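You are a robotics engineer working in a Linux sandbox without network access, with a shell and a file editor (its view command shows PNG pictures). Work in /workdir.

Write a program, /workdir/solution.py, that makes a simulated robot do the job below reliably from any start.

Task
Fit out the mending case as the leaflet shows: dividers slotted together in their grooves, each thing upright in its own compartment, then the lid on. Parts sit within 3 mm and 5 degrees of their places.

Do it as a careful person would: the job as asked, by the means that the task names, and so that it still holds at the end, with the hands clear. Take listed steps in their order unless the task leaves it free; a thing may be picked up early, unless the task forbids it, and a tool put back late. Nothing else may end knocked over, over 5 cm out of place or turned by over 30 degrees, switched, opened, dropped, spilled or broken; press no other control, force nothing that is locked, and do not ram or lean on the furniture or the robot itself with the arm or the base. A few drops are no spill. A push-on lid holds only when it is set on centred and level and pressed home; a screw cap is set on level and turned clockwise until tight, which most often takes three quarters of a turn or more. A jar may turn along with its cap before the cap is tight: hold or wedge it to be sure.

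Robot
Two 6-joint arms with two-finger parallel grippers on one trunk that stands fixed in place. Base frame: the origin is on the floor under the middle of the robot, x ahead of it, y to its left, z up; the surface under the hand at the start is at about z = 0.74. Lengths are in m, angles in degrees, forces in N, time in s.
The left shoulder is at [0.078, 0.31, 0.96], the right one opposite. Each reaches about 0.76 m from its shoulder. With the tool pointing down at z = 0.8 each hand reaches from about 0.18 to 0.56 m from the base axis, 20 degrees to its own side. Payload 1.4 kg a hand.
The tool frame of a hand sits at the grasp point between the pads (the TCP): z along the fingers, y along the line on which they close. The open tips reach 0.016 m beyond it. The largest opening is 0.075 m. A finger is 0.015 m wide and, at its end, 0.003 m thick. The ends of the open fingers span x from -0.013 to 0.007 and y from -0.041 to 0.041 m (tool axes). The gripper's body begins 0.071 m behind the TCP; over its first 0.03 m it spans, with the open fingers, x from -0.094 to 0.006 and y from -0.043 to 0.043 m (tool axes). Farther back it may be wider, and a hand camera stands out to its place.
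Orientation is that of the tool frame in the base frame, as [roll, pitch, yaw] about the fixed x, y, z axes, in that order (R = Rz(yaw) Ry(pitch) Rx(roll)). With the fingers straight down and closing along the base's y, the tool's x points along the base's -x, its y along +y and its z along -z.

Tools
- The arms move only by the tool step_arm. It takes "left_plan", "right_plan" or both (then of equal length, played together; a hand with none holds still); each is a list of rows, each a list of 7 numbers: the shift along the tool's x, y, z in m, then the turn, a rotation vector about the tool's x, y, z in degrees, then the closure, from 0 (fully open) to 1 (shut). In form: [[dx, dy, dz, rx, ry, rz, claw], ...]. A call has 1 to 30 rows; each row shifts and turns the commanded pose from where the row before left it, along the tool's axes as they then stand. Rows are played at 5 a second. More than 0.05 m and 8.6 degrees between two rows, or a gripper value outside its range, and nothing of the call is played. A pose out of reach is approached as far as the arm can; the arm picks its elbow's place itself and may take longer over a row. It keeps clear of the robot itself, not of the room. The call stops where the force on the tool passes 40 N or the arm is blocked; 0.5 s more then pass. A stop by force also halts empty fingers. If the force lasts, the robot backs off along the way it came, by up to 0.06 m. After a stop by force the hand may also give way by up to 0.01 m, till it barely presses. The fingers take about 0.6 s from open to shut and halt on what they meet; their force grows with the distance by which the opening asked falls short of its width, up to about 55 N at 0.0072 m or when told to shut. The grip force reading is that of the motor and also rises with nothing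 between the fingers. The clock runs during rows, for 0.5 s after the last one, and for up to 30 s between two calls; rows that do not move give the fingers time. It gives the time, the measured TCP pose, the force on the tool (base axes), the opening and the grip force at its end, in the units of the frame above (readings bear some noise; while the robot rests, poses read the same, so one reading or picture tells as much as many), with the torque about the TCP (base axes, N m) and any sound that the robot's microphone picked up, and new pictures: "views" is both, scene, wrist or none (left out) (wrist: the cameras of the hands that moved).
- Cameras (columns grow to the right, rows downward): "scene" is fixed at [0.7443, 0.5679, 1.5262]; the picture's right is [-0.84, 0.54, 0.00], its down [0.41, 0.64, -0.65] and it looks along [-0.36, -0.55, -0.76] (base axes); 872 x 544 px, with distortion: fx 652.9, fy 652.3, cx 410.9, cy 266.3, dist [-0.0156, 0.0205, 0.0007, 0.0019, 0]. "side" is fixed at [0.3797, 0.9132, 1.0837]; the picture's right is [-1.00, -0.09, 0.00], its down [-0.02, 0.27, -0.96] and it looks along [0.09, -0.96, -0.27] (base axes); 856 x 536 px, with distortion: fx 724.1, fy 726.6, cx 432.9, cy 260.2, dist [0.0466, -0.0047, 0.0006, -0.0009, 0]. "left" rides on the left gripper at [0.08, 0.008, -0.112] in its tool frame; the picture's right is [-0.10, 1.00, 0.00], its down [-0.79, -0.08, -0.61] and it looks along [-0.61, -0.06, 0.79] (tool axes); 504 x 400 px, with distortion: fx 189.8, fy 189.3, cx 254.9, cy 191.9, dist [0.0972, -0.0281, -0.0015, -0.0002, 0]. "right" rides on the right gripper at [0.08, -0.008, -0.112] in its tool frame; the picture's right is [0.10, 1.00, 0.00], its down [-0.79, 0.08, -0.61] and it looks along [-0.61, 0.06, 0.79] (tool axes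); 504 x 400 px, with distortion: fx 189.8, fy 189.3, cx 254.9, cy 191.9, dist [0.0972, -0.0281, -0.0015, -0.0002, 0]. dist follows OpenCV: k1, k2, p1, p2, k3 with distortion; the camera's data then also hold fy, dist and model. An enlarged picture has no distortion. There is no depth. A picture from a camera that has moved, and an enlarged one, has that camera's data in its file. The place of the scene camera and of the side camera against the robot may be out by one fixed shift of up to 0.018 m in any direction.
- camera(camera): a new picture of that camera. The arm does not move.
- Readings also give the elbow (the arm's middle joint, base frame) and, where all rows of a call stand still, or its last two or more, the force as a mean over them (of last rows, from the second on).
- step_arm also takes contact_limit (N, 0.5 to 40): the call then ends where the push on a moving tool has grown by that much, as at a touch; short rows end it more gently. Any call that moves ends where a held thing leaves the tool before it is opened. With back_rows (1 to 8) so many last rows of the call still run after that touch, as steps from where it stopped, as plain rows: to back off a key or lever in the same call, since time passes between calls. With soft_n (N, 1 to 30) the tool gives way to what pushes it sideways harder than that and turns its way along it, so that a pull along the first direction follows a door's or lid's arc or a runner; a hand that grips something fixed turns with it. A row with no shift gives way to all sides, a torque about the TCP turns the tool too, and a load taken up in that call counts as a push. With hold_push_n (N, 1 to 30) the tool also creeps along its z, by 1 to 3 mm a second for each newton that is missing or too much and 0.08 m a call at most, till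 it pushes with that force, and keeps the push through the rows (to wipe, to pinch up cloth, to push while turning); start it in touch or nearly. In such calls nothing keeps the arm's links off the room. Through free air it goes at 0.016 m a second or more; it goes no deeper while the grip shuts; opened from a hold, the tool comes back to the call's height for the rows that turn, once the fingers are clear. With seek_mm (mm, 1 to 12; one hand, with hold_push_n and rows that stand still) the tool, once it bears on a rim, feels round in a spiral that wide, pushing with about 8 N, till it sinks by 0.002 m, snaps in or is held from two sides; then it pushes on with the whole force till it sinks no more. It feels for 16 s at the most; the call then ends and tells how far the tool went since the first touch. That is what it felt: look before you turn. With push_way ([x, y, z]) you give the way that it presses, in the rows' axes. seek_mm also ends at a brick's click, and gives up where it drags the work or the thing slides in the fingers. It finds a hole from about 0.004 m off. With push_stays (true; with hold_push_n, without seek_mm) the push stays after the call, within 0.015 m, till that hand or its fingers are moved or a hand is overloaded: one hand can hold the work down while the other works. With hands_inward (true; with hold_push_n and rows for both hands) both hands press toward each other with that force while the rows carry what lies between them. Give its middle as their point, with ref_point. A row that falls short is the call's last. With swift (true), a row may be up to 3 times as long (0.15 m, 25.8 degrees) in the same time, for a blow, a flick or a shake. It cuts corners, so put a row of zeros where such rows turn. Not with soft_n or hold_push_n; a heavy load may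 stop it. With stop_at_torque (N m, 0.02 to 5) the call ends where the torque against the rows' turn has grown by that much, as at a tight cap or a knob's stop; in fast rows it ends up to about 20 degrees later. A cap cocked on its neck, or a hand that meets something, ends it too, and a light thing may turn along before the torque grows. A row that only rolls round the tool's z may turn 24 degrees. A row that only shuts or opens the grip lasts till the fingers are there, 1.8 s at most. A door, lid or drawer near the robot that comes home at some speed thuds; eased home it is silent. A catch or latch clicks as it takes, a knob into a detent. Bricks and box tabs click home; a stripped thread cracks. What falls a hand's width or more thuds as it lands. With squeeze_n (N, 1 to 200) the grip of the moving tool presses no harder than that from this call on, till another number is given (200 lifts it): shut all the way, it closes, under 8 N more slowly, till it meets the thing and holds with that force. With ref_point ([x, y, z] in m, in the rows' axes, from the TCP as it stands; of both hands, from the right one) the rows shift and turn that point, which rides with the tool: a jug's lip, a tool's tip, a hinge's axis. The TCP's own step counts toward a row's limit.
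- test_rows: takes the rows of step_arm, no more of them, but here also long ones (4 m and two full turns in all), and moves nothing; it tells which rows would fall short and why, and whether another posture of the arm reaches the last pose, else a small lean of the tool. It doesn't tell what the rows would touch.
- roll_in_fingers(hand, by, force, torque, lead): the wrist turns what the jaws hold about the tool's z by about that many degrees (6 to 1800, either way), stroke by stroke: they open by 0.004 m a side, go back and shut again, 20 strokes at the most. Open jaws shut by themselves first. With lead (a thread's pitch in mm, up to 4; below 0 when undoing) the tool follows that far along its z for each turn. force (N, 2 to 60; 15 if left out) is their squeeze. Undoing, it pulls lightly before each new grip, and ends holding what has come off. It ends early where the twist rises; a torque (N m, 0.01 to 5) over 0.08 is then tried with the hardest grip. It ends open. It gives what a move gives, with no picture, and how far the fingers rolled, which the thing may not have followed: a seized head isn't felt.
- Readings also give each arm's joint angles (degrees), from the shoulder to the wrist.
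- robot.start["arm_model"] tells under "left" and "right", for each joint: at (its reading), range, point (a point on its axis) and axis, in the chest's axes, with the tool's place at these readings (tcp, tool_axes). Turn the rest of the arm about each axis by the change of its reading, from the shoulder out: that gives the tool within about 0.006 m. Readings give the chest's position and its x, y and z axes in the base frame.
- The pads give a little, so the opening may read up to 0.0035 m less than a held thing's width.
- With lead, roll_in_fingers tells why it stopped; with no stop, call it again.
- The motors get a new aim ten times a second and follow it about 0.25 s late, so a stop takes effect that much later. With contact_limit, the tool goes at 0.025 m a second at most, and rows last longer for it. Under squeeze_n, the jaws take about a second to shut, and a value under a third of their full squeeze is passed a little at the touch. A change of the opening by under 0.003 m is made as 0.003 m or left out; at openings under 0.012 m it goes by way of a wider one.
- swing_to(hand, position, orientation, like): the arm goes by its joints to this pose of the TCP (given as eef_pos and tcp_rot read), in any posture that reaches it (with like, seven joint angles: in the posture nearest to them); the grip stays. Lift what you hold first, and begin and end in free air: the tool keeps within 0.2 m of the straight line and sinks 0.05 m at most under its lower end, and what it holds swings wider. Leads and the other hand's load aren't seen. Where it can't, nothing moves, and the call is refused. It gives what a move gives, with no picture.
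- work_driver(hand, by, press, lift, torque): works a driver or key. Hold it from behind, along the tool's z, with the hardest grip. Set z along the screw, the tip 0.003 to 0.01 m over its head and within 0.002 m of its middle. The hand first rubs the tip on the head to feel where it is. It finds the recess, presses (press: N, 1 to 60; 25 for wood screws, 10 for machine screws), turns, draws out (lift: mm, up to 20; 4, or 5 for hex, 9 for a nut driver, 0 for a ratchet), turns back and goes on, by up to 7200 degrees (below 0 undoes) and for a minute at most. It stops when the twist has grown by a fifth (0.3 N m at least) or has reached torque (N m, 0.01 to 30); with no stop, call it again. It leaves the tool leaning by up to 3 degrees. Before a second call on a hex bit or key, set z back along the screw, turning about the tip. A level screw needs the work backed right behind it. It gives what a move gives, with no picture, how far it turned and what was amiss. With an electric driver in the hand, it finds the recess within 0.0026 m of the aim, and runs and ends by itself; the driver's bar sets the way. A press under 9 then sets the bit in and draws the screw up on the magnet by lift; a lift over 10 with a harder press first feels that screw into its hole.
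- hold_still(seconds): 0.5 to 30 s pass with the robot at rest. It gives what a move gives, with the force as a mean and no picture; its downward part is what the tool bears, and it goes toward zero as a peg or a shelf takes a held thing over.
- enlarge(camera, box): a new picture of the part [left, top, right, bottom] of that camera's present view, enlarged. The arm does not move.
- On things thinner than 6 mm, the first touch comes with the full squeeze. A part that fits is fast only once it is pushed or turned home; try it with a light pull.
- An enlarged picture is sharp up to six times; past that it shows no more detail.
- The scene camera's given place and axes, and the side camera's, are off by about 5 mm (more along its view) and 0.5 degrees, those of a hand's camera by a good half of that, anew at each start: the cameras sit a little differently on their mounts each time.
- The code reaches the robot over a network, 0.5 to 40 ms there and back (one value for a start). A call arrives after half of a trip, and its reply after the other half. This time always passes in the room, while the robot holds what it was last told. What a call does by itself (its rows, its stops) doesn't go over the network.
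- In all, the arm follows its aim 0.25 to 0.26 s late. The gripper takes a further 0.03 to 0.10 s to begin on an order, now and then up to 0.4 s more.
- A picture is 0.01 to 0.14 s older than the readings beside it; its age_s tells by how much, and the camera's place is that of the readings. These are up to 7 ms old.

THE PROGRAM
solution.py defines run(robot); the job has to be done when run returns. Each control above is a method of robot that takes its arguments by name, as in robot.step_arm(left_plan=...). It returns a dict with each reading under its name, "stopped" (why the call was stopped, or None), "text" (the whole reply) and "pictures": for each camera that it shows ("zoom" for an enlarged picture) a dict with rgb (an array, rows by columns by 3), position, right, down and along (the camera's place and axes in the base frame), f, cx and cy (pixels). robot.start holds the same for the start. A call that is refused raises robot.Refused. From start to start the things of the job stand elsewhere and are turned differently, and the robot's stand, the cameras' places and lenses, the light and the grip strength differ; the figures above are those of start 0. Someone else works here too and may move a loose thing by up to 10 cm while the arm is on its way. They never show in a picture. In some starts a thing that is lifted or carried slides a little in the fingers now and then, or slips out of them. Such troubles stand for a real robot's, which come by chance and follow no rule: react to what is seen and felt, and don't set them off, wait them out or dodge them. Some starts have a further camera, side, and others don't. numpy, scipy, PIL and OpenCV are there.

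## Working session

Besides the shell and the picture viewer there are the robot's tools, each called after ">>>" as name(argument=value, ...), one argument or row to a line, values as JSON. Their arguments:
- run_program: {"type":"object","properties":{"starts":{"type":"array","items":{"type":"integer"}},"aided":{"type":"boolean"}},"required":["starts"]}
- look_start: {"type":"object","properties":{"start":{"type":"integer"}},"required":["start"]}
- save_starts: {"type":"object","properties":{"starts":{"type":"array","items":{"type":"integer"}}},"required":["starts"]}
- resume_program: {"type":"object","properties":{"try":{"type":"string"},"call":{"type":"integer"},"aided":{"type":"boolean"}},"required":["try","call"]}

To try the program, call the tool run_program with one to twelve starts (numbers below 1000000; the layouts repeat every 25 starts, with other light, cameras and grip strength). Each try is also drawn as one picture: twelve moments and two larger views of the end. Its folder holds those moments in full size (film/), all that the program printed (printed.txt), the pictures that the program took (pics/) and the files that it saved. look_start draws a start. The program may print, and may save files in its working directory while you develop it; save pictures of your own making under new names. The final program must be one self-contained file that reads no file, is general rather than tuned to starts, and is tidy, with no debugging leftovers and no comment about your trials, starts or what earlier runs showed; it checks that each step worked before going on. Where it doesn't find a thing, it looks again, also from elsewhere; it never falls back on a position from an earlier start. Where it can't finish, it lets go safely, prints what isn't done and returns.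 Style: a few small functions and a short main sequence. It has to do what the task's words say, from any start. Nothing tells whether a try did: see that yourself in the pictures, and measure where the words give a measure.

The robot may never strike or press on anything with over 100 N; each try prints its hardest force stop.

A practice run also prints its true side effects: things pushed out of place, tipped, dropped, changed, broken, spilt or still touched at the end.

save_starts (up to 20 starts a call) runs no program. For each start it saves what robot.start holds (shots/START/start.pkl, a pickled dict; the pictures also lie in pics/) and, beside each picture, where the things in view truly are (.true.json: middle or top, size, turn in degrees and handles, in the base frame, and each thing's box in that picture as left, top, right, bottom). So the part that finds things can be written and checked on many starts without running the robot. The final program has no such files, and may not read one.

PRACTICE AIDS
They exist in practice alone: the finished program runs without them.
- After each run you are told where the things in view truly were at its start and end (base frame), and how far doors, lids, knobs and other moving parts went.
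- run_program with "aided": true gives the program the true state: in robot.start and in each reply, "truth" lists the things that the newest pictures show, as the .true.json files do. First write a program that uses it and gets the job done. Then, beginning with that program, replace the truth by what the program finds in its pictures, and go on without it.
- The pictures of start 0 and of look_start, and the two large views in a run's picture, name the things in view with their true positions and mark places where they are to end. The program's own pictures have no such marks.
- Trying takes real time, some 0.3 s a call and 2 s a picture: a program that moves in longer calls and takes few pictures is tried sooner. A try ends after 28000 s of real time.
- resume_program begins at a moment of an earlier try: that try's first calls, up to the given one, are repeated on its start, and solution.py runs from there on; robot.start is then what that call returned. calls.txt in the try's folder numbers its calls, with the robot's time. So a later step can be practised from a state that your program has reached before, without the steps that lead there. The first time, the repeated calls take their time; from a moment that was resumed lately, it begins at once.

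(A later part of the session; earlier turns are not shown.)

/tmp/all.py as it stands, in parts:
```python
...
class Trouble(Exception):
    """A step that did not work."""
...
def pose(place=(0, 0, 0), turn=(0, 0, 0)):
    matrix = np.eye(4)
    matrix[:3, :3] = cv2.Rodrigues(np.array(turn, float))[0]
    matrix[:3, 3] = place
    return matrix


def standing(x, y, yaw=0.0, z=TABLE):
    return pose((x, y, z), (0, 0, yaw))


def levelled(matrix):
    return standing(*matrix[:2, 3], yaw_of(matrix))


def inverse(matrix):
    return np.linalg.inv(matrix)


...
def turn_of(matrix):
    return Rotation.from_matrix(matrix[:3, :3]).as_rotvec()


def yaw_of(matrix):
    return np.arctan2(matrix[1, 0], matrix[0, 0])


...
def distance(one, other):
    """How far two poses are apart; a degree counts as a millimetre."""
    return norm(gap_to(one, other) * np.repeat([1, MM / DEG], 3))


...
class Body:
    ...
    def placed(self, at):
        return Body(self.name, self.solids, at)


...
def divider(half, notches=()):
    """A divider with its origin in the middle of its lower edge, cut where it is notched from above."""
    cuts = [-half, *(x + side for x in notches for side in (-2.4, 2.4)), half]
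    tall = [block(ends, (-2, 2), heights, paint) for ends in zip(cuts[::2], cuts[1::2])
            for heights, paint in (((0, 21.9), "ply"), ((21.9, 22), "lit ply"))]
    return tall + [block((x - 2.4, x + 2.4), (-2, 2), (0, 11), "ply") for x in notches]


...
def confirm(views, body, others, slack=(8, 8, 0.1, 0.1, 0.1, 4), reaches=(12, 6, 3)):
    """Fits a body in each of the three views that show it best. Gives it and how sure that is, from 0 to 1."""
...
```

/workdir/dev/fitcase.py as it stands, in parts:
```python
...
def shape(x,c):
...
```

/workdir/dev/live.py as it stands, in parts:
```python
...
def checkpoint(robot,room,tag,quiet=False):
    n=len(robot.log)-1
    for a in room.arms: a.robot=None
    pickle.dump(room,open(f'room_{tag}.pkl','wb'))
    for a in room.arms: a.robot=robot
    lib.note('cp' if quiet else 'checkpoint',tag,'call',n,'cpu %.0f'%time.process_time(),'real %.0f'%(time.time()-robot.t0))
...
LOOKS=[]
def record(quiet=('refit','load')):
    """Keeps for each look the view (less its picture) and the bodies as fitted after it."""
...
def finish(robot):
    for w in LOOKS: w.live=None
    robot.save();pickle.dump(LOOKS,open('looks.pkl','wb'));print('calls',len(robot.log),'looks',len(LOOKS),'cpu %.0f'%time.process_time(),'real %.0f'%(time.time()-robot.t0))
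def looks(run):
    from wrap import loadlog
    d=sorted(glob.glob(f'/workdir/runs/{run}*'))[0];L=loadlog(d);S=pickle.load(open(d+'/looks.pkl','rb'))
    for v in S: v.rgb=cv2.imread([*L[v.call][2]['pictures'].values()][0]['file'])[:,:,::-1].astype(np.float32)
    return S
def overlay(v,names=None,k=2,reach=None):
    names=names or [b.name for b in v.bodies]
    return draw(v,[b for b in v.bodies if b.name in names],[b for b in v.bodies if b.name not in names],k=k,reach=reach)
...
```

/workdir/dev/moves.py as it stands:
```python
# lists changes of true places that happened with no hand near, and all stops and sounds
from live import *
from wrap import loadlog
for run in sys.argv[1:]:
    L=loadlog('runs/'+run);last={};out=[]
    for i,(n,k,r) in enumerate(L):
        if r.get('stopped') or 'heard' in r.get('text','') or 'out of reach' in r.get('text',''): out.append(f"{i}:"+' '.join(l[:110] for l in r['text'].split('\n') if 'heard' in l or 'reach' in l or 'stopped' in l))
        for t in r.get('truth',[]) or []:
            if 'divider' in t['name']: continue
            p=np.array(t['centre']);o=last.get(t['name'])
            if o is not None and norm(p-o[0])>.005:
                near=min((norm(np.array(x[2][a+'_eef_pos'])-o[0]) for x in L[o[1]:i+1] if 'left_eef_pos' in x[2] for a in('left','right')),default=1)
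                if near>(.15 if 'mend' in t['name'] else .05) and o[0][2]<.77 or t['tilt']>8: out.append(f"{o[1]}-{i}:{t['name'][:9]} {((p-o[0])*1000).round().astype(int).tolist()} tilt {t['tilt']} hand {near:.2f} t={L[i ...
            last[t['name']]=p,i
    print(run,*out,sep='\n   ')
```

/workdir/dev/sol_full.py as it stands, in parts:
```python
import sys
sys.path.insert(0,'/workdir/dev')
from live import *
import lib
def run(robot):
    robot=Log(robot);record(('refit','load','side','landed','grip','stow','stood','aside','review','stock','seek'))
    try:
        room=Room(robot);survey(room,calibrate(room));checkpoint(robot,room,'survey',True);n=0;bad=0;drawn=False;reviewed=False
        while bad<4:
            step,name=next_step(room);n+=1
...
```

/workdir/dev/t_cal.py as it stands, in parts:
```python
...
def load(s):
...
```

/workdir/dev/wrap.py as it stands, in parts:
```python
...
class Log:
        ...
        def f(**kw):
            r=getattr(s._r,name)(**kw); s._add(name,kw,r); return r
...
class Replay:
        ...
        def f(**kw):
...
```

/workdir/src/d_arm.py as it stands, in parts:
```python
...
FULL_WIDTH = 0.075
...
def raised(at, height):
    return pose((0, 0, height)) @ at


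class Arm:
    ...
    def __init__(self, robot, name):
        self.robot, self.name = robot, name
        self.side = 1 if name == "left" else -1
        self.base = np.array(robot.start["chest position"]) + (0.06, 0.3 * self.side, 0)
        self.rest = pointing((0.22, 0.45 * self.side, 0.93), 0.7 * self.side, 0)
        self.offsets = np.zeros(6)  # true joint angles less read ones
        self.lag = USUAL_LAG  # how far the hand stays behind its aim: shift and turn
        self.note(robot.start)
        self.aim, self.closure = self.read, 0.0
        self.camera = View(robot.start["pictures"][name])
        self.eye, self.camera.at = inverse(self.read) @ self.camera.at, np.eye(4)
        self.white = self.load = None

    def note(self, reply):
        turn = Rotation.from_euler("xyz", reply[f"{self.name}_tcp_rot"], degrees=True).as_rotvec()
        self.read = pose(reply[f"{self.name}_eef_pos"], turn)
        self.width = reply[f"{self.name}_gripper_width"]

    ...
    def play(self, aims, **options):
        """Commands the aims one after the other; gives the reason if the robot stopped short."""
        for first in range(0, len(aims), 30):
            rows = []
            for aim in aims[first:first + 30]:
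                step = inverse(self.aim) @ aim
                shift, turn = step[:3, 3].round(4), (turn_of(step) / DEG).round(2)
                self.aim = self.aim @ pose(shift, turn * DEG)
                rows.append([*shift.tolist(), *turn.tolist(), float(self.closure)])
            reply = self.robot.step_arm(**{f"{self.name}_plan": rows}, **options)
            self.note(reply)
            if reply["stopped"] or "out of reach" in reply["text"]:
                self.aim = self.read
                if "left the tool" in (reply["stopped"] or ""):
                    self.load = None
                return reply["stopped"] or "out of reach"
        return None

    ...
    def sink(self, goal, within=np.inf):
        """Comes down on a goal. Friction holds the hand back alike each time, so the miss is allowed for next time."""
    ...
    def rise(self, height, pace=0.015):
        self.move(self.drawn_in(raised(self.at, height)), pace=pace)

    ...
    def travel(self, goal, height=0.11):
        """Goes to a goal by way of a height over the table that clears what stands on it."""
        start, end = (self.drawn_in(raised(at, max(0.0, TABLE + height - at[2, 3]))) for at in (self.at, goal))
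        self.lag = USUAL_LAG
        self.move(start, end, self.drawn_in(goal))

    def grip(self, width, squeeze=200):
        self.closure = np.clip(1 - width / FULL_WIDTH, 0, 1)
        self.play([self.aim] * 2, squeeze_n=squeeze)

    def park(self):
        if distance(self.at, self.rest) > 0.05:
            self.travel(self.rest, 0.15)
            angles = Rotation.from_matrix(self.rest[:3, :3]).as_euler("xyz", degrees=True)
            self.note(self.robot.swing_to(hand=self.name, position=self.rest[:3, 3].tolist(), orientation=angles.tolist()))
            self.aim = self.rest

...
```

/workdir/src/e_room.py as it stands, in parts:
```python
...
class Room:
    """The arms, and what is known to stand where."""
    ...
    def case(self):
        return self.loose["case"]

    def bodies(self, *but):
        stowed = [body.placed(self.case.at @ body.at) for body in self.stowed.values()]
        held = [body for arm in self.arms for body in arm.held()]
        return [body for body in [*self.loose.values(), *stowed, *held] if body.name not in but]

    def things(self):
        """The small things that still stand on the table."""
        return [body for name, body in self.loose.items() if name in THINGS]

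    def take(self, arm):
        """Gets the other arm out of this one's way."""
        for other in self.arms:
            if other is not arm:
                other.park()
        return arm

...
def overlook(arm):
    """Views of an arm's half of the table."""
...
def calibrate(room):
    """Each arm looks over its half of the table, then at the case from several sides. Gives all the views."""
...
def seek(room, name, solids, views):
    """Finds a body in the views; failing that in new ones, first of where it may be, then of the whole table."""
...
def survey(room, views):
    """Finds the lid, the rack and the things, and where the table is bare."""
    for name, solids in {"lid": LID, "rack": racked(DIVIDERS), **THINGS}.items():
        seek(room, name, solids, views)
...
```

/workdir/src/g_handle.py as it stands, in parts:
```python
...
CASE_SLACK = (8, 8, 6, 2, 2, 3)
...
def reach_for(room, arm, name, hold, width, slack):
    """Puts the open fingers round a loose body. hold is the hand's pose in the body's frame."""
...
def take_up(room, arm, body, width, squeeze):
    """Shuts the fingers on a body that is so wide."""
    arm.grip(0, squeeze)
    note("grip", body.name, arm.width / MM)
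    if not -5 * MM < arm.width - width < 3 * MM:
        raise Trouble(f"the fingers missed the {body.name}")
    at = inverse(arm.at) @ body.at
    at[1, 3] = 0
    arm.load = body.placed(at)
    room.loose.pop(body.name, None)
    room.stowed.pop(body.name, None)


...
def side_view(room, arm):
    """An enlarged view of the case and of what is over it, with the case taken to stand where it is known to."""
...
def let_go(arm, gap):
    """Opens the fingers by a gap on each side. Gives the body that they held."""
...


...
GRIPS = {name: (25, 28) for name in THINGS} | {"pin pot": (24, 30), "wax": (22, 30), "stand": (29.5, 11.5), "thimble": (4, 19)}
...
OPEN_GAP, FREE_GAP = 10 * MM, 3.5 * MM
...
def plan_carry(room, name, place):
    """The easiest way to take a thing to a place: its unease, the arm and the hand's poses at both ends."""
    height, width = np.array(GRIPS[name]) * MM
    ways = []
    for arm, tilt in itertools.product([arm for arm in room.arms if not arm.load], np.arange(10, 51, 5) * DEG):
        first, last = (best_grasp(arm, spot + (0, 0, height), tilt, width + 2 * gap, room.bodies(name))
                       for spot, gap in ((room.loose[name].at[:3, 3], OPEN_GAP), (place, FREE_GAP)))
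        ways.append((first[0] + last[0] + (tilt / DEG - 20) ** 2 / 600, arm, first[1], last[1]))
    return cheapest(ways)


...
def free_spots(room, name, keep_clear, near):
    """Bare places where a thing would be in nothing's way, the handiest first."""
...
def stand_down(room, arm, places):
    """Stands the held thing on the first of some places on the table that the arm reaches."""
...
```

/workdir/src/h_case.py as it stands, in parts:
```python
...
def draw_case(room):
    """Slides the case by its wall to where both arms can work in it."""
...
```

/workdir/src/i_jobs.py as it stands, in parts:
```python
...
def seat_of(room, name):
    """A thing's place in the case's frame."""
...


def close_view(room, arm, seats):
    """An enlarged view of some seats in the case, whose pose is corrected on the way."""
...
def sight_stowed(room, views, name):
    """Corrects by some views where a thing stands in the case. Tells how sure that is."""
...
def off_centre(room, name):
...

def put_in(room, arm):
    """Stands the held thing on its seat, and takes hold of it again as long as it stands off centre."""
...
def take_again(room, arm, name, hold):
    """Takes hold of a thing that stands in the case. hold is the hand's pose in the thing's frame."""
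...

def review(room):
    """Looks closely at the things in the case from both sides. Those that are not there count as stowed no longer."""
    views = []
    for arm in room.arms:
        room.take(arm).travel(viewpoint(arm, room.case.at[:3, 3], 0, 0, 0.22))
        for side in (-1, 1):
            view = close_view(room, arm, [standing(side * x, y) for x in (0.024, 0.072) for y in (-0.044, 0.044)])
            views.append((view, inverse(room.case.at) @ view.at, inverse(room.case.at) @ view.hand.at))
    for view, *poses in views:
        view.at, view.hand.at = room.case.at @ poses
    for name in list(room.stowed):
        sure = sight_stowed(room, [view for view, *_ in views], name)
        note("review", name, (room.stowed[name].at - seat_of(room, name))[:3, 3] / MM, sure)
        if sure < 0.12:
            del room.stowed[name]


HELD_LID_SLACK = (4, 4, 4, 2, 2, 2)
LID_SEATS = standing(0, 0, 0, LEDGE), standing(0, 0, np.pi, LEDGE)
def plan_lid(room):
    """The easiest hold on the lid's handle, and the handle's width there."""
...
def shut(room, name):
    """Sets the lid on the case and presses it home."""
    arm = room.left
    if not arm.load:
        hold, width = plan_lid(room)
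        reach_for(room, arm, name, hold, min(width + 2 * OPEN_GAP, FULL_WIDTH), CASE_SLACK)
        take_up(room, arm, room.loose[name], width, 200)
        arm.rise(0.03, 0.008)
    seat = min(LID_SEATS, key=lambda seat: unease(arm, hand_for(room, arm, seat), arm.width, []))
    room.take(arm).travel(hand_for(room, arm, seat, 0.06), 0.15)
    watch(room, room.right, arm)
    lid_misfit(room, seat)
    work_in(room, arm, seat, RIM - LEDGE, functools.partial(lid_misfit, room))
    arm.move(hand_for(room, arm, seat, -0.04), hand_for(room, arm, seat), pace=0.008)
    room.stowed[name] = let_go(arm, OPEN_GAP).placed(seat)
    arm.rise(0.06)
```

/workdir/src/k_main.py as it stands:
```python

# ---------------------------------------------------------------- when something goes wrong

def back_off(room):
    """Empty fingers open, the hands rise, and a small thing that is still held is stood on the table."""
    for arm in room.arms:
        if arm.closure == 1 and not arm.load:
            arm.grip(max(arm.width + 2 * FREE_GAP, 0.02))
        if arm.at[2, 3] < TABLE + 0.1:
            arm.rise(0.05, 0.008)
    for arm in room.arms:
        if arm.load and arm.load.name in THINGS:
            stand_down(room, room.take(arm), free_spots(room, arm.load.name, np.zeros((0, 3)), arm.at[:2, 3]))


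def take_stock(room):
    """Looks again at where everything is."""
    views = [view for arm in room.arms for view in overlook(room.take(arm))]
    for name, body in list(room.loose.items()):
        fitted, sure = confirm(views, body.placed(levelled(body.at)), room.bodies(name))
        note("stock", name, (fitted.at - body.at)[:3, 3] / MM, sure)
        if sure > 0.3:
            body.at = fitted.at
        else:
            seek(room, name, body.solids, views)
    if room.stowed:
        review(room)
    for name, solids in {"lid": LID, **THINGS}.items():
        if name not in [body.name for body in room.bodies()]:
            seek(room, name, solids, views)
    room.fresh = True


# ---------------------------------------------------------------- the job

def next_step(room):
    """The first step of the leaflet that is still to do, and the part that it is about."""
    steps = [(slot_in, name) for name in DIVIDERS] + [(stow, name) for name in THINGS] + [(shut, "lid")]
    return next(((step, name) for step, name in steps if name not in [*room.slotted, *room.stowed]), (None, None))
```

```bash
cd /workdir; cp -r src /tmp/src_bak1; python3 - <<'EOF'
import re
def sub(f,a,b):
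    s=open('src/'+f).read(); assert s.count(a)==1,(f,a,s.count(a)); open('src/'+f,'w').write(s.replace(a,b))
# play: aim only advances once the call is accepted
sub('d_arm.py','''            rows = []
            for aim in aims[first:first + 30]:
                step = inverse(self.aim) @ aim
                shift, turn = step[:3, 3].round(4), (turn_of(step) / DEG).round(2)
                self.aim = self.aim @ pose(shift, turn * DEG)
                rows.append([*shift.tolist(), *turn.tolist(), float(self.closure)])
            reply = self.robot.step_arm(**{f"{self.name}_plan": rows}, **options)
            self.note(reply)
''','''            rows, end = [], self.aim
            for aim in aims[first:first + 30]:
                step = inverse(end) @ aim
                shift, turn = step[:3, 3].round(4), (turn_of(step) / DEG).round(2)
                end = end @ pose(shift, turn * DEG)
                rows.append([*shift.tolist(), *turn.tolist(), float(self.closure)])
            reply = self.robot.step_arm(**{f"{self.name}_plan": rows}, **options)
            self.note(reply)
            self.aim = end
''')
sub('d_arm.py','''        self.white = self.load = None
''','''        self.white = None  # the table's colour in this camera
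        self.load = self.source = None  # what the hand holds, posed in the tool's frame, and where the hand took it
''')
sub('e_room.py','''    def things(self):
''','''    def body(self, name):
        return next((body for body in self.bodies() if body.name == name), None)

    def things(self):
''')
sub('g_handle.py','''    arm.load = body.placed(at)
''','''    arm.load, arm.source = body.placed(at), arm.at
''')
sub('g_handle.py','np.arange(10, 51, 5) * DEG):\n        first','np.arange(0, 51, 5) * DEG):\n        first')
sub('g_handle.py','((room.loose[name].at[:3, 3], OPEN_GAP), (place, FREE_GAP)))','((room.body(name).at[:3, 3], OPEN_GAP if name in room.loose else FREE_GAP), (place, FREE_GAP)))')
sub('i_jobs.py','''def review(room):
''','''def recentre(room, name):
    """Stands a thing that has been nudged in its compartment on its seat again."""
    cost, arm, at, _ = plan_carry(room, name, (room.case.at @ seat_of(room, name))[:3, 3])
    if cost == np.inf:
        raise Trouble(f"the {name} is out of reach")
    thing = room.stowed[name]
    thing.at = standing(*thing.at[:2, 3], yaw_of(inverse(room.case.at) @ at) + np.pi, thing.at[2, 3])
    hold = inverse(room.body(name).at) @ at
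    room.take(arm).grip(GRIPS[name][1] * MM + 2 * FREE_GAP)
    arm.travel(raised(at, 0.05))
    sight_stowed(room, [close_view(room, arm, [thing.at])], name)
    take_again(room, arm, name, hold)
    put_in(room, arm)


def review(room):
''')
sub('i_jobs.py','''HELD_LID_SLACK = (4''','''def check_contents(room):
    """Makes sure that every thing is in its place before the lid hides them."""
    review(room)
    for name in THINGS:
        if name not in room.stowed:
            raise Trouble(f"the {name} is not in the case")
        if name not in ("stand", "thimble") and off_centre(room, name) > 2.3 * MM:
            recentre(room, name)


HELD_LID_SLACK = (4''')
sub('i_jobs.py','''    arm = room.left
    if not arm.load:
        hold, width = plan_lid(room)
        reach_for(room, arm, name, hold, min(width + 2 * OPEN_GAP, FULL_WIDTH), CASE_SLACK)
        take_up(room, arm, room.loose[name], width, 200)
        arm.rise(0.03, 0.008)
''','''    arm = room.left
    check_contents(room)
    hold, width = plan_lid(room)
    reach_for(room, arm, name, hold, min(width + 2 * OPEN_GAP, FULL_WIDTH), CASE_SLACK)
    take_up(room, arm, room.loose[name], width, 200)
    arm.rise(0.03, 0.008)
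''')
s=open('src/i_jobs.py').read()
s+='''    view = side_view(room, room.right)
    lid, found = fit([view], room.body(name), room.bodies(name), HELD_LID_SLACK, (8, 4, 2, 1.5))
    note("lid", (inverse(room.body(name).at) @ lid.at)[:3, 3] / MM, turn_of(inverse(room.body(name).at) @ lid.at) / DEG, found)
    if found < 0.15 or distance(lid.at, room.body(name).at) > 4 * MM:
        room.loose[name] = lid
        del room.stowed[name]
        raise Trouble("the lid has not stayed on")
'''
open('src/i_jobs.py','w').write(s)
open('src/k_main.py','w').write('''

# ---------------------------------------------------------------- when something goes wrong

def lift_clear(room):
    """Empty fingers open, and the hands rise."""
    for arm in room.arms:
        if arm.closure == 1 and not arm.load:
            arm.grip(max(arm.width + 2 * FREE_GAP, 0.02))
        if arm.at[2, 3] < TABLE + 0.1:
            arm.rise(0.05, 0.008)


def put_back(room, arm):
    """Sets the load down where it was taken from."""
    room.take(arm).travel(raised(arm.source, 0.05), 0.15)
    arm.sink(arm.source)
    body = let_go(arm, OPEN_GAP)
    room.loose[body.name] = body
    arm.rise(0.06)


def back_off(room):
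    """Gets the hands clear of the work and sets down what they hold, but for a divider."""
    lift_clear(room)
    for arm in room.arms:
        if arm.load and arm.load.name in THINGS:
            stand_down(room, room.take(arm), free_spots(room, arm.load.name, np.zeros((0, 3)), arm.at[:2, 3]))
        elif arm.load and arm.load.name == "lid":
            put_back(room, arm)


def take_stock(room):
    """Looks again at where everything is."""
    views = [view for arm in room.arms for view in overlook(room.take(arm))]
    for name, body in list(room.loose.items()):
        fitted, sure = confirm(views, body.placed(levelled(body.at)), room.bodies(name))
        note("stock", name, (fitted.at - body.at)[:3, 3] / MM, sure)
        if sure > 0.3:
            body.at = fitted.at
        else:
            seek(room, name, body.solids, views)
    if room.stowed:
        review(room)
    for name, solids in {"lid": LID, **THINGS}.items():
        if not room.body(name):
            seek(room, name, solids, views)
    room.fresh = True


def withdraw(room):
    """Sets down whatever is still held and takes the hands away."""
    lift_clear(room)
    for arm in room.arms:
        if arm.load:
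            put_back(room, arm)
    for arm in room.arms:
        arm.park()


# ---------------------------------------------------------------- the job

def to_do(room):
    """The steps of the leaflet that are not done yet, in their order, each with the part that it is about."""
    steps = [(slot_in, name) for name in DIVIDERS] + [(stow, name) for name in THINGS] + [(shut, "lid")]
    return [(step, name) for step, name in steps if name not in [*room.slotted, *room.stowed]]


def fit_out(room, faults):
    """Works through the leaflet. After a step that fails it looks at everything again and goes on from there."""
    for attempt in range(6):
        try:
            if attempt:
                back_off(room)
                take_stock(room)
            if not room.stowed:
                draw_case(room)
            for step, name in to_do(room):
                step(room, name)
                room.fresh = False
            return
        except faults as fault:
            print(f"Setback: {fault}.")


def run(robot):
    room, faults = Room(robot), (Trouble, robot.Refused)
    try:
        survey(room, calibrate(room))
        fit_out(room, faults)
    except faults as fault:
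        print(f"Stopped: {fault}.")
    try:
        withdraw(room)
    except faults as fault:
        print(f"The hands are not clear: {fault}.")
    if to_do(room):
        print("Not in place: " + ", ".join(name for _, name in to_do(room)) + ".")
''')
open('dev/build.py','w').write('''import glob,re
s=''.join(open(f).read() for f in sorted(glob.glob('/workdir/src/[a-y]_*.py')))
s=re.sub(r'(?m)^ *note\\(.*\\n','',s)
compile(s,'s','exec');open('/workdir/solution.py','w').write(s);print(len(s.split('\\n')),'lines, longest',max(map(len,s.split('\\n'))))
''')
open('dev/sol_full.py','w').write('''import sys
sys.path.insert(0,'/workdir/dev')
from live import *
import lib
def run(robot):
    robot=Log(robot);record(('refit','load','side','landed','grip','stow','stood','aside','review','stock','seek','lid'));hooks(robot)
    try: lib.run(robot)
    finally: finish(robot)
''')
open('dev/live.py','a').write('''def hooks(robot):
    """Checkpoints after each step and at each trouble."""
    n=[0]
    def hooked(f):
        def hook(room,*a):
            n[0]+=1;k=n[0]
            try: f(room,*a)
            except Trouble as e:
                print('TROUBLE',f.__name__,*[x for x in a if isinstance(x,str)],'look',len(LOOKS)-1);checkpoint(robot,room,f't{k}');raise
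            lib.note('cp',f.__name__,*[x for x in a if isinstance(x,str)]);checkpoint(robot,room,f's{k}',True)
        return hook
    for name in('survey','draw_case','slot_in','stow','shut','take_stock','back_off','recentre'): setattr(lib,name,hooked(getattr(lib,name)))
''')
EOF
python3 dev/build.py; cp dev/sol_full.py solution.py; dev/py dev/t_all.py 3 9; nproc
```

```text
1620 lines, longest 137
3 5 l20:0.4 l15:0.5 l20:0.3 l20:0.3 l20:0.4 l30:1.4 r20:0.1 l20:0.3 r25:0.6 l0:1.8 ? ? ? 20s
9 1 l20:1.1 l20:0.6 l20:0.6 r35:0.9 r20:0.5 l15:0.7 r25:0.2 l10:1.1 r20:0.7 l10:0.9 ? ? ? 14s
2
```

>>> run_program(
  starts=[110,111,112,113,115,116],
  aided=true,
)

```text
start 110: the program ran to its end; ended at 305 s after 143 calls; force stops 0; side effects: none; picture: runs/033_start110/film.png
truly, at the start (base frame, m): mending case middle [0.645, 0.175, 0.754], turned -90.0 degrees; long divider middle [0.631, -0.021, 0.757], turned -150.0 degrees; long divider middle [0.666, -0.082, 0.757], turned -150.0 degrees; short divider middle [0.613, 0.009, 0.757], turned -150.0 degrees; short divider middle [0.648, -0.051, 0.757], turned -150.0 degrees; short divider middle [0.684, -0.112, 0.757], turned -150.0 degrees; grey darning wool middle [0.484, 0.487, 0.761], turned -54.0 degrees; brown darning wool middle [0.409, 0.169, 0.761], turned 101.0 degrees; blue darning wool middle [0.44, 0.067, 0.761], turned 61.0 degrees; black darning wool middle [0.533, -0.158, 0.761], turned 176.0 degrees; red button tube middle [0.439, -0.111, 0.762], turned -34.0 degrees; white button tube middle [0.462, 0.134, 0.762], turned 159.0 degrees; green button tube middle [0.468, 0.323, 0.762], turned -94.0 degrees; purple needle case middle [0.439, -0.036, 0.763], turned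 140.0 degrees; orange pin pot middle [0.484, 0.232, 0.758], turned 106.0 degrees; yellow beeswax block middle [0.411, 0.367, 0.758], turned -112.0 degrees
truly, at the end (base frame, m): mending case middle [0.645, 0.175, 0.754], turned -90.0 degrees; long divider middle [0.631, -0.021, 0.757], turned -150.0 degrees; long divider middle [0.666, -0.082, 0.757], turned -150.0 degrees; short divider middle [0.613, 0.009, 0.757], turned -150.0 degrees; short divider middle [0.648, -0.051, 0.757], turned -150.0 degrees; short divider middle [0.684, -0.112, 0.757], turned -150.0 degrees; grey darning wool middle [0.484, 0.487, 0.761], turned -54.0 degrees; brown darning wool middle [0.409, 0.169, 0.761], turned 101.0 degrees; blue darning wool middle [0.44, 0.067, 0.761], turned 61.0 degrees; black darning wool middle [0.533, -0.158, 0.761], turned 176.0 degrees; red button tube middle [0.439, -0.111, 0.762], turned -34.0 degrees; white button tube middle [0.462, 0.134, 0.762], turned 159.0 degrees; green button tube middle [0.468, 0.323, 0.762], turned -94.0 degrees; purple needle case middle [0.439, -0.036, 0.763], turned 140.0 degrees; orange pin pot middle [0.484, 0.232, 0.758], turned 106.0 degrees; yellow beeswax block middle [0.411, 0.367, 0.758], turned -112.0 degrees
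TROUBLE draw_case look 17
checkpoint t2 call 40 cpu 21 real 82
Setback: the case cannot be brought within reach.
TROUBLE draw_case look 25
checkpoint t5 call 61 cpu 24 real 118
Setback: the case cannot be brought within reach.
TROUBLE draw_case look 33
checkpoint t8 call 81 cpu 27 real 144
Setback: the case cannot be brought within reach.
TROUBLE draw_case look 41
checkpoint t11 call 101 cpu 32 real 175
Setback: the case cannot be brought within reach.
TROUBLE draw_case look 49
checkpoint t14 call 121 cpu 35 real 205
Setback: the case cannot be brought within reach.
TROUBLE draw_case look 57
checkpoint t17 call 141 cpu 41 real 235
Setback: the case cannot be brought within reach.
Not in place: first long divider, second long divider, first short divider, second short divider, third short divider, grey wool, brown wool, blue wool, black wool, red button tube, white button tube, green button tube, needle case, pin pot, wax, chalk, stand, thimble, lid.
calls 144 looks 58 cpu 41 real 240

start 111: the program ran to its end; ended at 1240 s after 644 calls; force stops 0; side effects: none; picture: runs/033_start111/film.png
truly, at the start (base frame, m): mending case middle [0.587, 0.087, 0.754], turned -79.0 degrees; long divider middle [0.569, -0.133, 0.757], turned -167.0 degrees; long divider middle [0.584, -0.201, 0.757], turned -167.0 degrees; short divider middle [0.561, -0.099, 0.757], turned -167.0 degrees; short divider middle [0.577, -0.167, 0.757], turned -167.0 degrees; short divider middle [0.592, -0.235, 0.757], turned -167.0 degrees; grey darning wool middle [0.319, 0.323, 0.761], turned -90.0 degrees; brown darning wool middle [0.347, 0.059, 0.761], turned 90.0 degrees; blue darning wool middle [0.316, -0.144, 0.761], turned -139.0 degrees; black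 darning wool middle [0.412, -0.058, 0.761], turned 31.0 degrees; red button tube middle [0.347, 0.187, 0.762], turned 57.0 degrees; white button tube middle [0.396, 0.245, 0.762], turned 64.0 degrees; green button tube middle [0.422, 0.136, 0.762], turned 139.0 degrees; purple needle case middle [0.386, -0.148, 0.763], turned -103.0 degrees; orange pin pot middle [0.443, 0.186, 0.758], turned -90.0 degrees; yellow beeswax block middle [0.324, 0.267, 0.757], turned 173.0 degrees
truly, at the end (base frame, m): mending case middle [0.479, 0.037, 0.754], turned -78.0 degrees; long divider middle [0.5, 0.041, 0.757], turned -78.0 degrees; long divider middle [0.457, 0.032, 0.757], turned -78.0 degrees; short divider middle [0.479, 0.037, 0.757], turned -168.0 degrees; short divider middle [0.469, 0.084, 0.757], turned -168.0 degrees; short divider middle [0.488, -0.01, 0.757], turned -168.0 degrees; grey darning wool middle [0.508, 0.116, 0.767], turned -140.0 degrees; brown darning wool middle [0.518, 0.07, 0.767], turned 91.0 degrees; blue darning wool middle [0.527, 0.024, 0.767], turned -121.0 degrees; black darning wool middle [0.536, -0.025, 0.767], turned 15.0 degrees; red button tube middle [0.464, 0.107, 0.768], turned 77.0 degrees; white button tube middle [0.474, 0.06, 0.768], turned 30.0 degrees; green button tube middle [0.483, 0.013, 0.768], turned 113.0 degrees; purple needle case middle [0.493, -0.034, 0.769], turned -108.0 degrees; orange pin pot middle [0.421, 0.099, 0.764], turned -92.0 degrees; yellow beeswax block middle [0.43, 0.051, 0.763], turned 163.0 degrees
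gone blue wool
TROUBLE draw_case look 24
checkpoint t2 call 75 cpu 28 real 157
Setback: something has been moved.
calls 645 looks 210 cpu 156 real 1018

start 112: the program crashed; ended at 1052 s after 578 calls; force stops 0; side effects: none; picture: runs/033_start112/film.png
truly, at the start (base frame, m): mending case middle [0.56, 0.13, 0.754], turned -92.0 degrees; long divider middle [0.564, -0.104, 0.757], turned -177.0 degrees; long divider middle [0.568, -0.174, 0.757], turned -177.0 degrees; short divider middle [0.562, -0.07, 0.757], turned -177.0 degrees; short divider middle [0.566, -0.139, 0.757], turned -177.0 degrees; short divider middle [0.57, -0.209, 0.757], turned -177.0 degrees; grey darning wool middle [0.407, 0.282, 0.761], turned 107.0 degrees; brown darning wool middle [0.307, 0.313, 0.761], turned 11.0 degrees; blue darning wool middle [0.353, 0.08, 0.761], turned 163.0 degrees; black darning wool middle [0.292, 0.112, 0.761], turned -159.0 degrees; red button tube middle [0.442, 0.004, 0.762], turned -103.0 degrees; white button tube middle [0.342, 0.245, 0.762], turned 119.0 degrees; green button tube middle [0.433, 0.089, 0.762], turned 15.0 degrees; purple needle case middle [0.393, -0.035, 0.763], turned -27.0 degrees; orange pin pot middle [0.322, -0.011, 0.758], turned 70.0 degrees; yellow beeswax block middle [0.345, 0.446, 0.757], turned -81.0 degrees
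truly, at the end (base frame, m): mending case middle [0.493, 0.078, 0.754], turned -82.0 degrees; long divider middle [0.515, 0.081, 0.757], turned -82.0 degrees; long divider middle [0.471, 0.075, 0.757], turned -82.0 degrees; short divider middle [0.493, 0.078, 0.757], turned -172.0 degrees; short divider middle [0.487, 0.126, 0.757], turned -172.0 degrees; short divider middle [0.499, 0.031, 0.757], turned -172.0 degrees; grey darning wool middle [0.528, 0.154, 0.767], turned 92.0 degrees; brown darning wool middle [0.533, 0.108, 0.767], turned -74.0 degrees; blue darning wool middle [0.539, 0.061, 0.767], turned 173.0 degrees; black darning wool middle [0.545, 0.013, 0.767], turned -127.0 degrees; red button tube middle [0.483, 0.15, 0.768], turned -82.0 degrees; white button tube middle [0.489, 0.102, 0.768], turned 129.0 degrees; green button tube middle [0.496, 0.055, 0.768], turned 39.0 degrees; purple needle case middle [0.503, 0.006, 0.769], turned -47.0 degrees; orange pin pot middle [0.44, 0.143, 0.764], turned 109.0 degrees; yellow beeswax block middle [0.445, 0.096, 0.763], turned -146.0 degrees
TROUBLE shut lid look 191
checkpoint t21 call 560 cpu 145 real 869
Setback: the lid is not where it was.
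calls 579 looks 200 cpu 146 real 889
Traceback (most recent call last):
  File "solution.py", line 7, in run
    try: lib.run(robot)
         ~~~~~~~^^^^^^^
  File "/workdir/src/k_main.py", line 90, in run
    fit_out(room, faults)
    ~~~~~~~^^^^^^^^^^^^^^
  File "/workdir/src/k_main.py", line 75, in fit_out
    take_stock(room)
    ~~~~~~~~~~^^^^^^
  File "/workdir/dev/live.py", line 80, in hook
    try: f(room,*a)
         ~^^^^^^^^^
  File "/workdir/src/k_main.py", line 42, in take_stock
    seek(room, name, body.solids, views)
    ~~~~^^^^^^^^^^^^^^^^^^^^^^^^^^^^^^^^
  File "/workdir/src/e_room.py", line 138, in seek
    body, sure = search(views, name, solids, room.bodies(), yaw_of(last.at) if last else 0.0)
                                             ~~~~~~~~~~~^^
  File "/workdir/src/e_room.py", line 21, in bodies
    stowed = [body.placed(self.case.at @ body.at) for body in self.stowed.values()]
                          ^^^^^^^^^
  File "/workdir/src/e_room.py", line 18, in case
    return self.loose["case"]
           ~~~~~~~~~~^^^^^^^^
KeyError: 'case'

start 113: the program crashed; ended at 1157 s after 608 calls; force stops 0; side effects: none; picture: runs/033_start113/film.png
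truly, at the start (base frame, m): mending case middle [0.565, 0.018, 0.754], turned -84.0 degrees; long divider middle [0.505, -0.174, 0.757], turned 166.0 degrees; long divider middle [0.488, -0.242, 0.757], turned 166.0 degrees; short divider middle [0.513, -0.14, 0.757], turned 166.0 degrees; short divider middle [0.497, -0.208, 0.757], turned 166.0 degrees; short divider middle [0.48, -0.276, 0.757], turned 166.0 degrees; grey darning wool middle [0.392, -0.027, 0.761], turned 49.0 degrees; brown darning wool middle [0.321, 0.101, 0.761], turned -21.0 degrees; blue darning wool middle [0.342, -0.103, 0.761], turned 112.0 degrees; black darning wool middle [0.354, -0.276, 0.761], turned -14.0 degrees; red button tube middle [0.399, 0.176, 0.762], turned 121.0 degrees; white button tube middle [0.338, 0.344, 0.762], turned 11.0 degrees; green button tube middle [0.408, -0.334, 0.762], turned 34.0 degrees; purple needle case middle [0.425, 0.062, 0.763], turned 80.0 degrees; orange pin pot middle [0.37, 0.062, 0.758], turned 87.0 degrees; yellow beeswax block middle [0.36, 0.285, 0.757], turned 62.0 degrees
truly, at the end (base frame, m): mending case middle [0.535, 0.006, 0.754], turned -94.0 degrees; long divider middle [0.557, 0.005, 0.757], turned -94.0 degrees; long divider middle [0.513, 0.008, 0.757], turned -94.0 degrees; short divider middle [0.535, 0.006, 0.757], turned 176.0 degrees; short divider middle [0.538, 0.054, 0.757], turned 176.0 degrees; short divider middle [0.532, -0.041, 0.757], turned 176.0 degrees; grey darning wool middle [0.584, 0.075, 0.767], turned 70.0 degrees; brown darning wool middle [0.58, 0.028, 0.767], turned 13.0 degrees; blue darning wool middle [0.578, -0.021, 0.767], turned 106.0 degrees; black darning wool middle [0.574,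 -0.069, 0.767], turned 32.0 degrees; red button tube middle [0.539, 0.078, 0.768], turned 114.0 degrees; white button tube middle [0.537, 0.031, 0.768], turned -30.0 degrees; green button tube middle [0.532, -0.018, 0.768], turned 60.0 degrees; purple needle case middle [0.53, -0.065, 0.769], turned 47.0 degrees; orange pin pot middle [0.495, 0.081, 0.764], turned 97.0 degrees; yellow beeswax block middle [0.493, 0.034, 0.763], turned 19.0 degrees
TROUBLE shut lid look 186
checkpoint t21 call 588 cpu 149 real 1020
Setback: the lid has not stayed on.
calls 609 looks 195 cpu 150 real 1043
Traceback (most recent call last):
  File "solution.py", line 7, in run
    try: lib.run(robot)
         ~~~~~~~^^^^^^^
  File "/workdir/src/k_main.py", line 90, in run
    fit_out(room, faults)
    ~~~~~~~^^^^^^^^^^^^^^
  File "/workdir/src/k_main.py", line 75, in fit_out
    take_stock(room)
    ~~~~~~~~~~^^^^^^
  File "/workdir/dev/live.py", line 80, in hook
    try: f(room,*a)
         ~^^^^^^^^^
  File "/workdir/src/k_main.py", line 42, in take_stock
    seek(room, name, body.solids, views)
    ~~~~^^^^^^^^^^^^^^^^^^^^^^^^^^^^^^^^
  File "/workdir/src/e_room.py", line 138, in seek
    body, sure = search(views, name, solids, room.bodies(), yaw_of(last.at) if last else 0.0)
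                                             ~~~~~~~~~~~^^
  File "/workdir/src/e_room.py", line 21, in bodies
    stowed = [body.placed(self.case.at @ body.at) for body in self.stowed.values()]
                          ^^^^^^^^^
  File "/workdir/src/e_room.py", line 18, in case
    return self.loose["case"]
           ~~~~~~~~~~^^^^^^^^
KeyError: 'case'

start 115: the program ran to its end; ended at 1073 s after 565 calls; force stops 0; side effects: none; picture: runs/033_start115/film.png
truly, at the start (base frame, m): mending case middle [0.602, 0.024, 0.754], turned -96.0 degrees; long divider middle [0.592, -0.179, 0.757], turned 176.0 degrees; long divider middle [0.587, -0.249, 0.757], turned 176.0 degrees; short divider middle [0.594, -0.144, 0.757], turned 176.0 degrees; short divider middle [0.589, -0.214, 0.757], turned 176.0 degrees; short divider middle [0.584, -0.284, 0.757], turned 176.0 degrees; grey darning wool middle [0.473, -0.118, 0.761], turned 147.0 degrees; brown darning wool middle [0.407, 0.152, 0.761], turned -152.0 degrees; blue darning wool middle [0.471, 0.018, 0.761], turned 118.0 degrees; black darning wool middle [0.385, -0.287, 0.761], turned 134.0 degrees; red button tube middle [0.412, 0.361, 0.762], turned -45.0 degrees; white button tube middle [0.445, 0.232, 0.762], turned 146.0 degrees; green button tube middle [0.522, -0.391, 0.762], turned 84.0 degrees; purple needle case middle [0.37, -0.122, 0.763], turned 96.0 degrees; orange pin pot middle [0.362, -0.038, 0.758], turned -161.0 degrees; yellow beeswax block middle [0.539, 0.383, 0.757], turned 31.0 degrees
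truly, at the end (base frame, m): mending case middle [0.51, 0.028, 0.754], turned -95.0 degrees; long divider middle [0.532, 0.026, 0.757], turned -95.0 degrees; long divider middle [0.488, 0.03, 0.757], turned -95.0 degrees; short divider middle [0.51, 0.028, 0.757], turned 175.0 degrees; short divider middle [0.514, 0.076, 0.757], turned 175.0 degrees; short divider middle [0.506, -0.019, 0.757], turned 175.0 degrees; grey darning wool middle [0.561, 0.097, 0.767], turned 146.0 degrees; brown darning wool middle [0.556, 0.05, 0.767], turned -144.0 degrees; blue darning wool middle [0.552, 0.0, 0.767], turned 95.0 degrees; black darning wool middle [0.548, -0.047, 0.767], turned 158.0 degrees; red button tube middle [0.515, 0.101, 0.768], turned -79.0 degrees; white button tube middle [0.512, 0.052, 0.768], turned 139.0 degrees; green button tube middle [0.507, 0.004, 0.768], turned 129.0 degrees; purple needle case middle [0.504, -0.044, 0.769], turned 83.0 degrees; orange pin pot middle [0.473, 0.103, 0.764], turned -139.0 degrees; yellow beeswax block middle [0.468, 0.056, 0.763], turned 3.0 degrees
calls 566 looks 178 cpu 138 real 874

start 116: the program ran to its end; ended at 1130 s after 617 calls; force stops 0; side effects: none; picture: runs/033_start116/film.png
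truly, at the start (base frame, m): mending case middle [0.514, 0.182, 0.754], turned -86.0 degrees; long divider middle [0.519, -0.005, 0.757], turned -178.0 degrees; long divider middle [0.522, -0.075, 0.757], turned -178.0 degrees; short divider middle [0.518, 0.03, 0.757], turned -178.0 degrees; short divider middle [0.521, -0.04, 0.757], turned -178.0 degrees; short divider middle [0.524, -0.11, 0.757], turned -178.0 degrees; grey darning wool middle [0.308, 0.308, 0.761], turned -95.0 degrees; brown darning wool middle [0.272, 0.182, 0.761], turned -100.0 degrees; blue darning wool middle [0.383, -0.025, 0.761], turned -2.0 degrees; black darning wool middle [0.265, -0.16, 0.761], turned -130.0 degrees; red button tube middle [0.338, 0.167, 0.762], turned -100.0 degrees; white button tube middle [0.252, 0.049, 0.762], turned 55.0 degrees; green button tube middle [0.279, -0.052, 0.762], turned 167.0 degrees; purple needle case middle [0.261, 0.112, 0.763], turned 8.0 degrees; orange pin pot middle [0.39, 0.18, 0.758], turned -115.0 degrees; yellow beeswax block middle [0.325, 0.504, 0.757], turned -94.0 degrees
truly, at the end (base frame, m): mending case middle [0.414, 0.16, 0.754], turned -77.0 degrees; long divider middle [0.435, 0.165, 0.757], turned -77.0 degrees; long divider middle [0.393, 0.155, 0.757], turned -77.0 degrees; short divider middle [0.414, 0.16, 0.757], turned -167.0 degrees; short divider middle [0.403, 0.207, 0.757], turned -167.0 degrees; short divider middle [0.425, 0.113, 0.757], turned -167.0 degrees; grey darning wool middle [0.44, 0.24, 0.767], turned -144.0 degrees; brown darning wool middle [0.45, 0.194, 0.767], turned -59.0 degrees; blue darning wool middle [0.463, 0.147, 0.767], turned 24.0 degrees; black darning wool middle [0.473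, 0.101, 0.767], turned -160.0 degrees; red button tube middle [0.398, 0.231, 0.768], turned -41.0 degrees; white button tube middle [0.41, 0.184, 0.768], turned 56.0 degrees; green button tube middle [0.42, 0.138, 0.768], turned 146.0 degrees; purple needle case middle [0.43, 0.09, 0.769], turned -10.0 degrees; orange pin pot middle [0.355, 0.22, 0.764], turned -99.0 degrees; yellow beeswax block middle [0.366, 0.173, 0.763], turned -171.0 degrees
calls 618 looks 209 cpu 147 real 984
```

```bash
cd /workdir; tail -n 22 runs/033_start112/notes.txt; echo; tail -n 32 runs/033_start113/notes.txt; grep -h '\] lid' runs/033_*/notes.txt; dev/py dev/moves.py 033_start111 033_start112 033_start113 033_start115 033_start116
```

```text
[183] refit case [0.3 0.3 1. ] [-0.371 -0.242 -0.251] 0.88 0.72
[185] refit case [-0.1  0.   1.1] [-0.384 -0.205 -0.005] 0.89 0.73
[187] refit case [-0.8  1.8 -0. ] [-0.092 -0.106  0.443] 0.87 0.64
[189] refit case [ 0.004 -0.072  0.012] [-0.066 -0.098  0.006] 0.91 0.80
[190] review grey wool [0.945 0.498 0.   ] 0.76
[190] review brown wool [-0.318 -0.014  0.   ] 0.76
[190] review blue wool [-0.654 -0.901  0.   ] 0.85
[190] review black wool [ 0.1 -1.2  0. ] 0.88
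[190] review red button tube [-0.202  0.466  0.   ] 0.70
[190] review white button tube [-0.267 -0.086  0.   ] 0.60
[190] review green button tube [-0.739 -0.467  0.   ] 0.62
[190] review needle case [0.415 0.223 0.   ] 0.42
[190] review pin pot [0.409 0.613 0.   ] 0.67
[190] review wax [-0.358 -0.792  0.   ] 0.70
[190] review chalk [-1.1  0.6  0. ] 0.61
[190] review stand [-0.375  0.076  0.   ] 0.75
[190] review thimble [0.109 0.574 0.   ] 0.57
[191] refit lid [ 5.5 -0.1  5.2] [-0.418 -0.789  0.57 ] 0.10 0.05
[191] checkpoint t21 call 560 cpu 145 real 869
[191] cp back_off
[191] cp s22 call 560 cpu 145 real 869
[199] stock case [ 1.1 -0.3 -0.1] 0.17

[174] side [ 2.7  1.7 -1.2] [ 2.3  2.  -1.3] 0.68
[174] load lid [ 0.2  0.7 -2.3] [ 0.936  0.657 -0.172] 0.61
[175] side [ 3.6  2.2 -3.3] [ 2.6  1.3 -1.4] 0.69
[175] load lid [0.1 0.4 2. ] [ 0.443 -0.716  0.157] 0.49
[175] landed [ 1.3  3.9 18.4]
[176] side [ 2.4  1.7 -1.4] [ 2.3  2.  -1.4] 0.66
[176] load lid [ 0.2  3.6 -1.8] [ 3.1  0.6 -0. ] 0.59
[177] side [ 3.2  2.  -3.3] [ 2.5  1.3 -1.6] 0.69
[177] load lid [-0.2  0.5  1.9] [ 0.746 -0.595  0.245] 0.52
[178] side [ 2.3  1.5 -1.2] [ 2.2  1.9 -1.5] 0.68
[178] load lid [-0.6  1.  -2.1] [ 0.315  0.583 -0.263] 0.61
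[179] side [ 3.2  1.9 -3.2] [ 2.5  1.3 -1.6] 0.70
[179] load lid [ 0.5 -0.   2.1] [ 0.66  -0.598  0.279] 0.53
[180] side [ 2.2  1.5 -1.1] [ 2.3  1.9 -1.6] 0.66
[180] load lid [-1.1  1.  -2.3] [ 0.242  0.664 -0.147] 0.62
[181] side [ 3.1  1.9 -3.1] [ 2.5  1.3 -1.7] 0.72
[181] load lid [0.6 0.2 2.5] [ 0.664 -0.563  0.211] 0.57
[181] landed [ 1.4 -1.2  7.7]
[182] side [ 1.9  0.9 -0.8] [ 2.   1.8 -1.4] 0.71
[182] load lid [ 1.2  2.3 -2.4] [1.8 0.4 0.1] 0.63
[183] side [ 3.4  0.7 -0.9] [ 2.1  2.  -1.6] 0.75
[183] load lid [1.2 2.7 0.2] [1.9 0.2 0.4] 0.64
[184] side [ 6.  -0.8 -0.7] [ 2.1  2.1 -2. ] 0.74
[184] load lid [ 1.3  5.4 -0.3] [2.4 0.2 0.6] 0.63
[185] side [ 8.9 -7.5  0.7] [ 0.6  0.8 -1.6] 0.87
[185] load lid [ 6.6  7.1 -0.5] [ 1.9 -1.3 -0.4] 0.61
[186] side [  7.9 -13.2   0.4] [-0.053 -0.065 -0.563] 0.73
[186] lid [-0.7 -7.2  1.5] [-1.2  0.2 -1.1] 0.78
[186] checkpoint t21 call 588 cpu 149 real 1020
[186] cp back_off
[186] cp s22 call 588 cpu 149 real 1020
[194] stock case [  0.2 -14.4  -0.5] 0.06
[209] lid [-0.53   0.99   0.911] [-0.175  0.054 -0.17 ] 1.00
[186] lid [-0.7 -7.2  1.5] [-1.2  0.2 -1.1] 0.78
[177] lid [-0.656  0.263 -0.616] [ 0.05  -0.363 -0.109] 0.92
[208] lid [-0.405  0.772  0.671] [-0.088  0.079  0.243] 0.95
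033_start111
033_start112
033_start113
   582-583:grey darn [7, -5, 0] tilt 0 hand 0.11 t=1107.4
   582-583:brown dar [6, -5, 0] tilt 0 hand 0.08 t=1107.4
   582-583:blue darn [6, -5, 0] tilt 0 hand 0.07 t=1107.4
   582-583:black dar [5, -5, 0] tilt 0 hand 0.09 t=1107.4
   582-583:red butto [7, -4, 0] tilt 0 hand 0.10 t=1107.4
   582-583:white but [6, -4, 0] tilt 0 hand 0.07 t=1107.4
   582-583:green but [6, -4, 0] tilt 0 hand 0.06 t=1107.4
   582-583:purple ne [5, -4, 0] tilt 0 hand 0.08 t=1107.4
   582-583:orange pi [6, -4, 0] tilt 0 hand 0.11 t=1107.4
   582-583:yellow be [7, -4, 0] tilt 0 hand 0.08 t=1107.4
   584-585:grey darn [8, -5, 0] tilt 0 hand 0.11 t=1111.3
   584-585:brown dar [9, -5, 0] tilt 0 hand 0.08 t=1111.3
   584-585:blue darn [9, -5, 0] tilt 0 hand 0.08 t=1111.3
   584-585:black dar [10, -5, 0] tilt 0 hand 0.09 t=1111.3
   584-585:red butto [8, -6, 0] tilt 0 hand 0.10 t=1111.3
   584-585:white but [9, -6, 0] tilt 0 hand 0.07 t=1111.3
   584-585:green but [9, -6, 0] tilt 0 hand 0.06 t=1111.3
   584-585:purple ne [10, -6, 0] tilt 0 hand 0.08 t=1111.3
   584-585:orange pi [8, -6, 0] tilt 0 hand 0.12 t=1111.3
   584-585:yellow be [8, -6, 0] tilt 0 hand 0.09 t=1111.3
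033_start115
033_start116
   371-372:black dar [208, 260, 49] tilt 2 hand 0.05 t=651.9
```

```bash
cd /workdir; dev/py - <<'EOF'
from live import *
S=looks('033_start112');v=S[191]
ims=[overlay(v,['lid','case'],k=1.5,reach=4)]
S2=looks('033_start113')
for i in (185,186):
    v=S2[i]; 
    try: im=overlay(v,['lid','case'],k=1)
    except Exception as e: im=np.clip(v.rgb[:,:,::-1]*190/v.white.mean(),0,255).astype(np.uint8)
    ims.append(cv2.resize(im,(756,int(756*im.shape[0]/im.shape[1]))))
H=max(i.shape[0] for i in ims)
cv2.imwrite('view/a.png',np.hstack([np.pad(i,((0,H-i.shape[0]),(0,0),(0,0))) for i in ims]))
EOF
```

```text
(no output)
```

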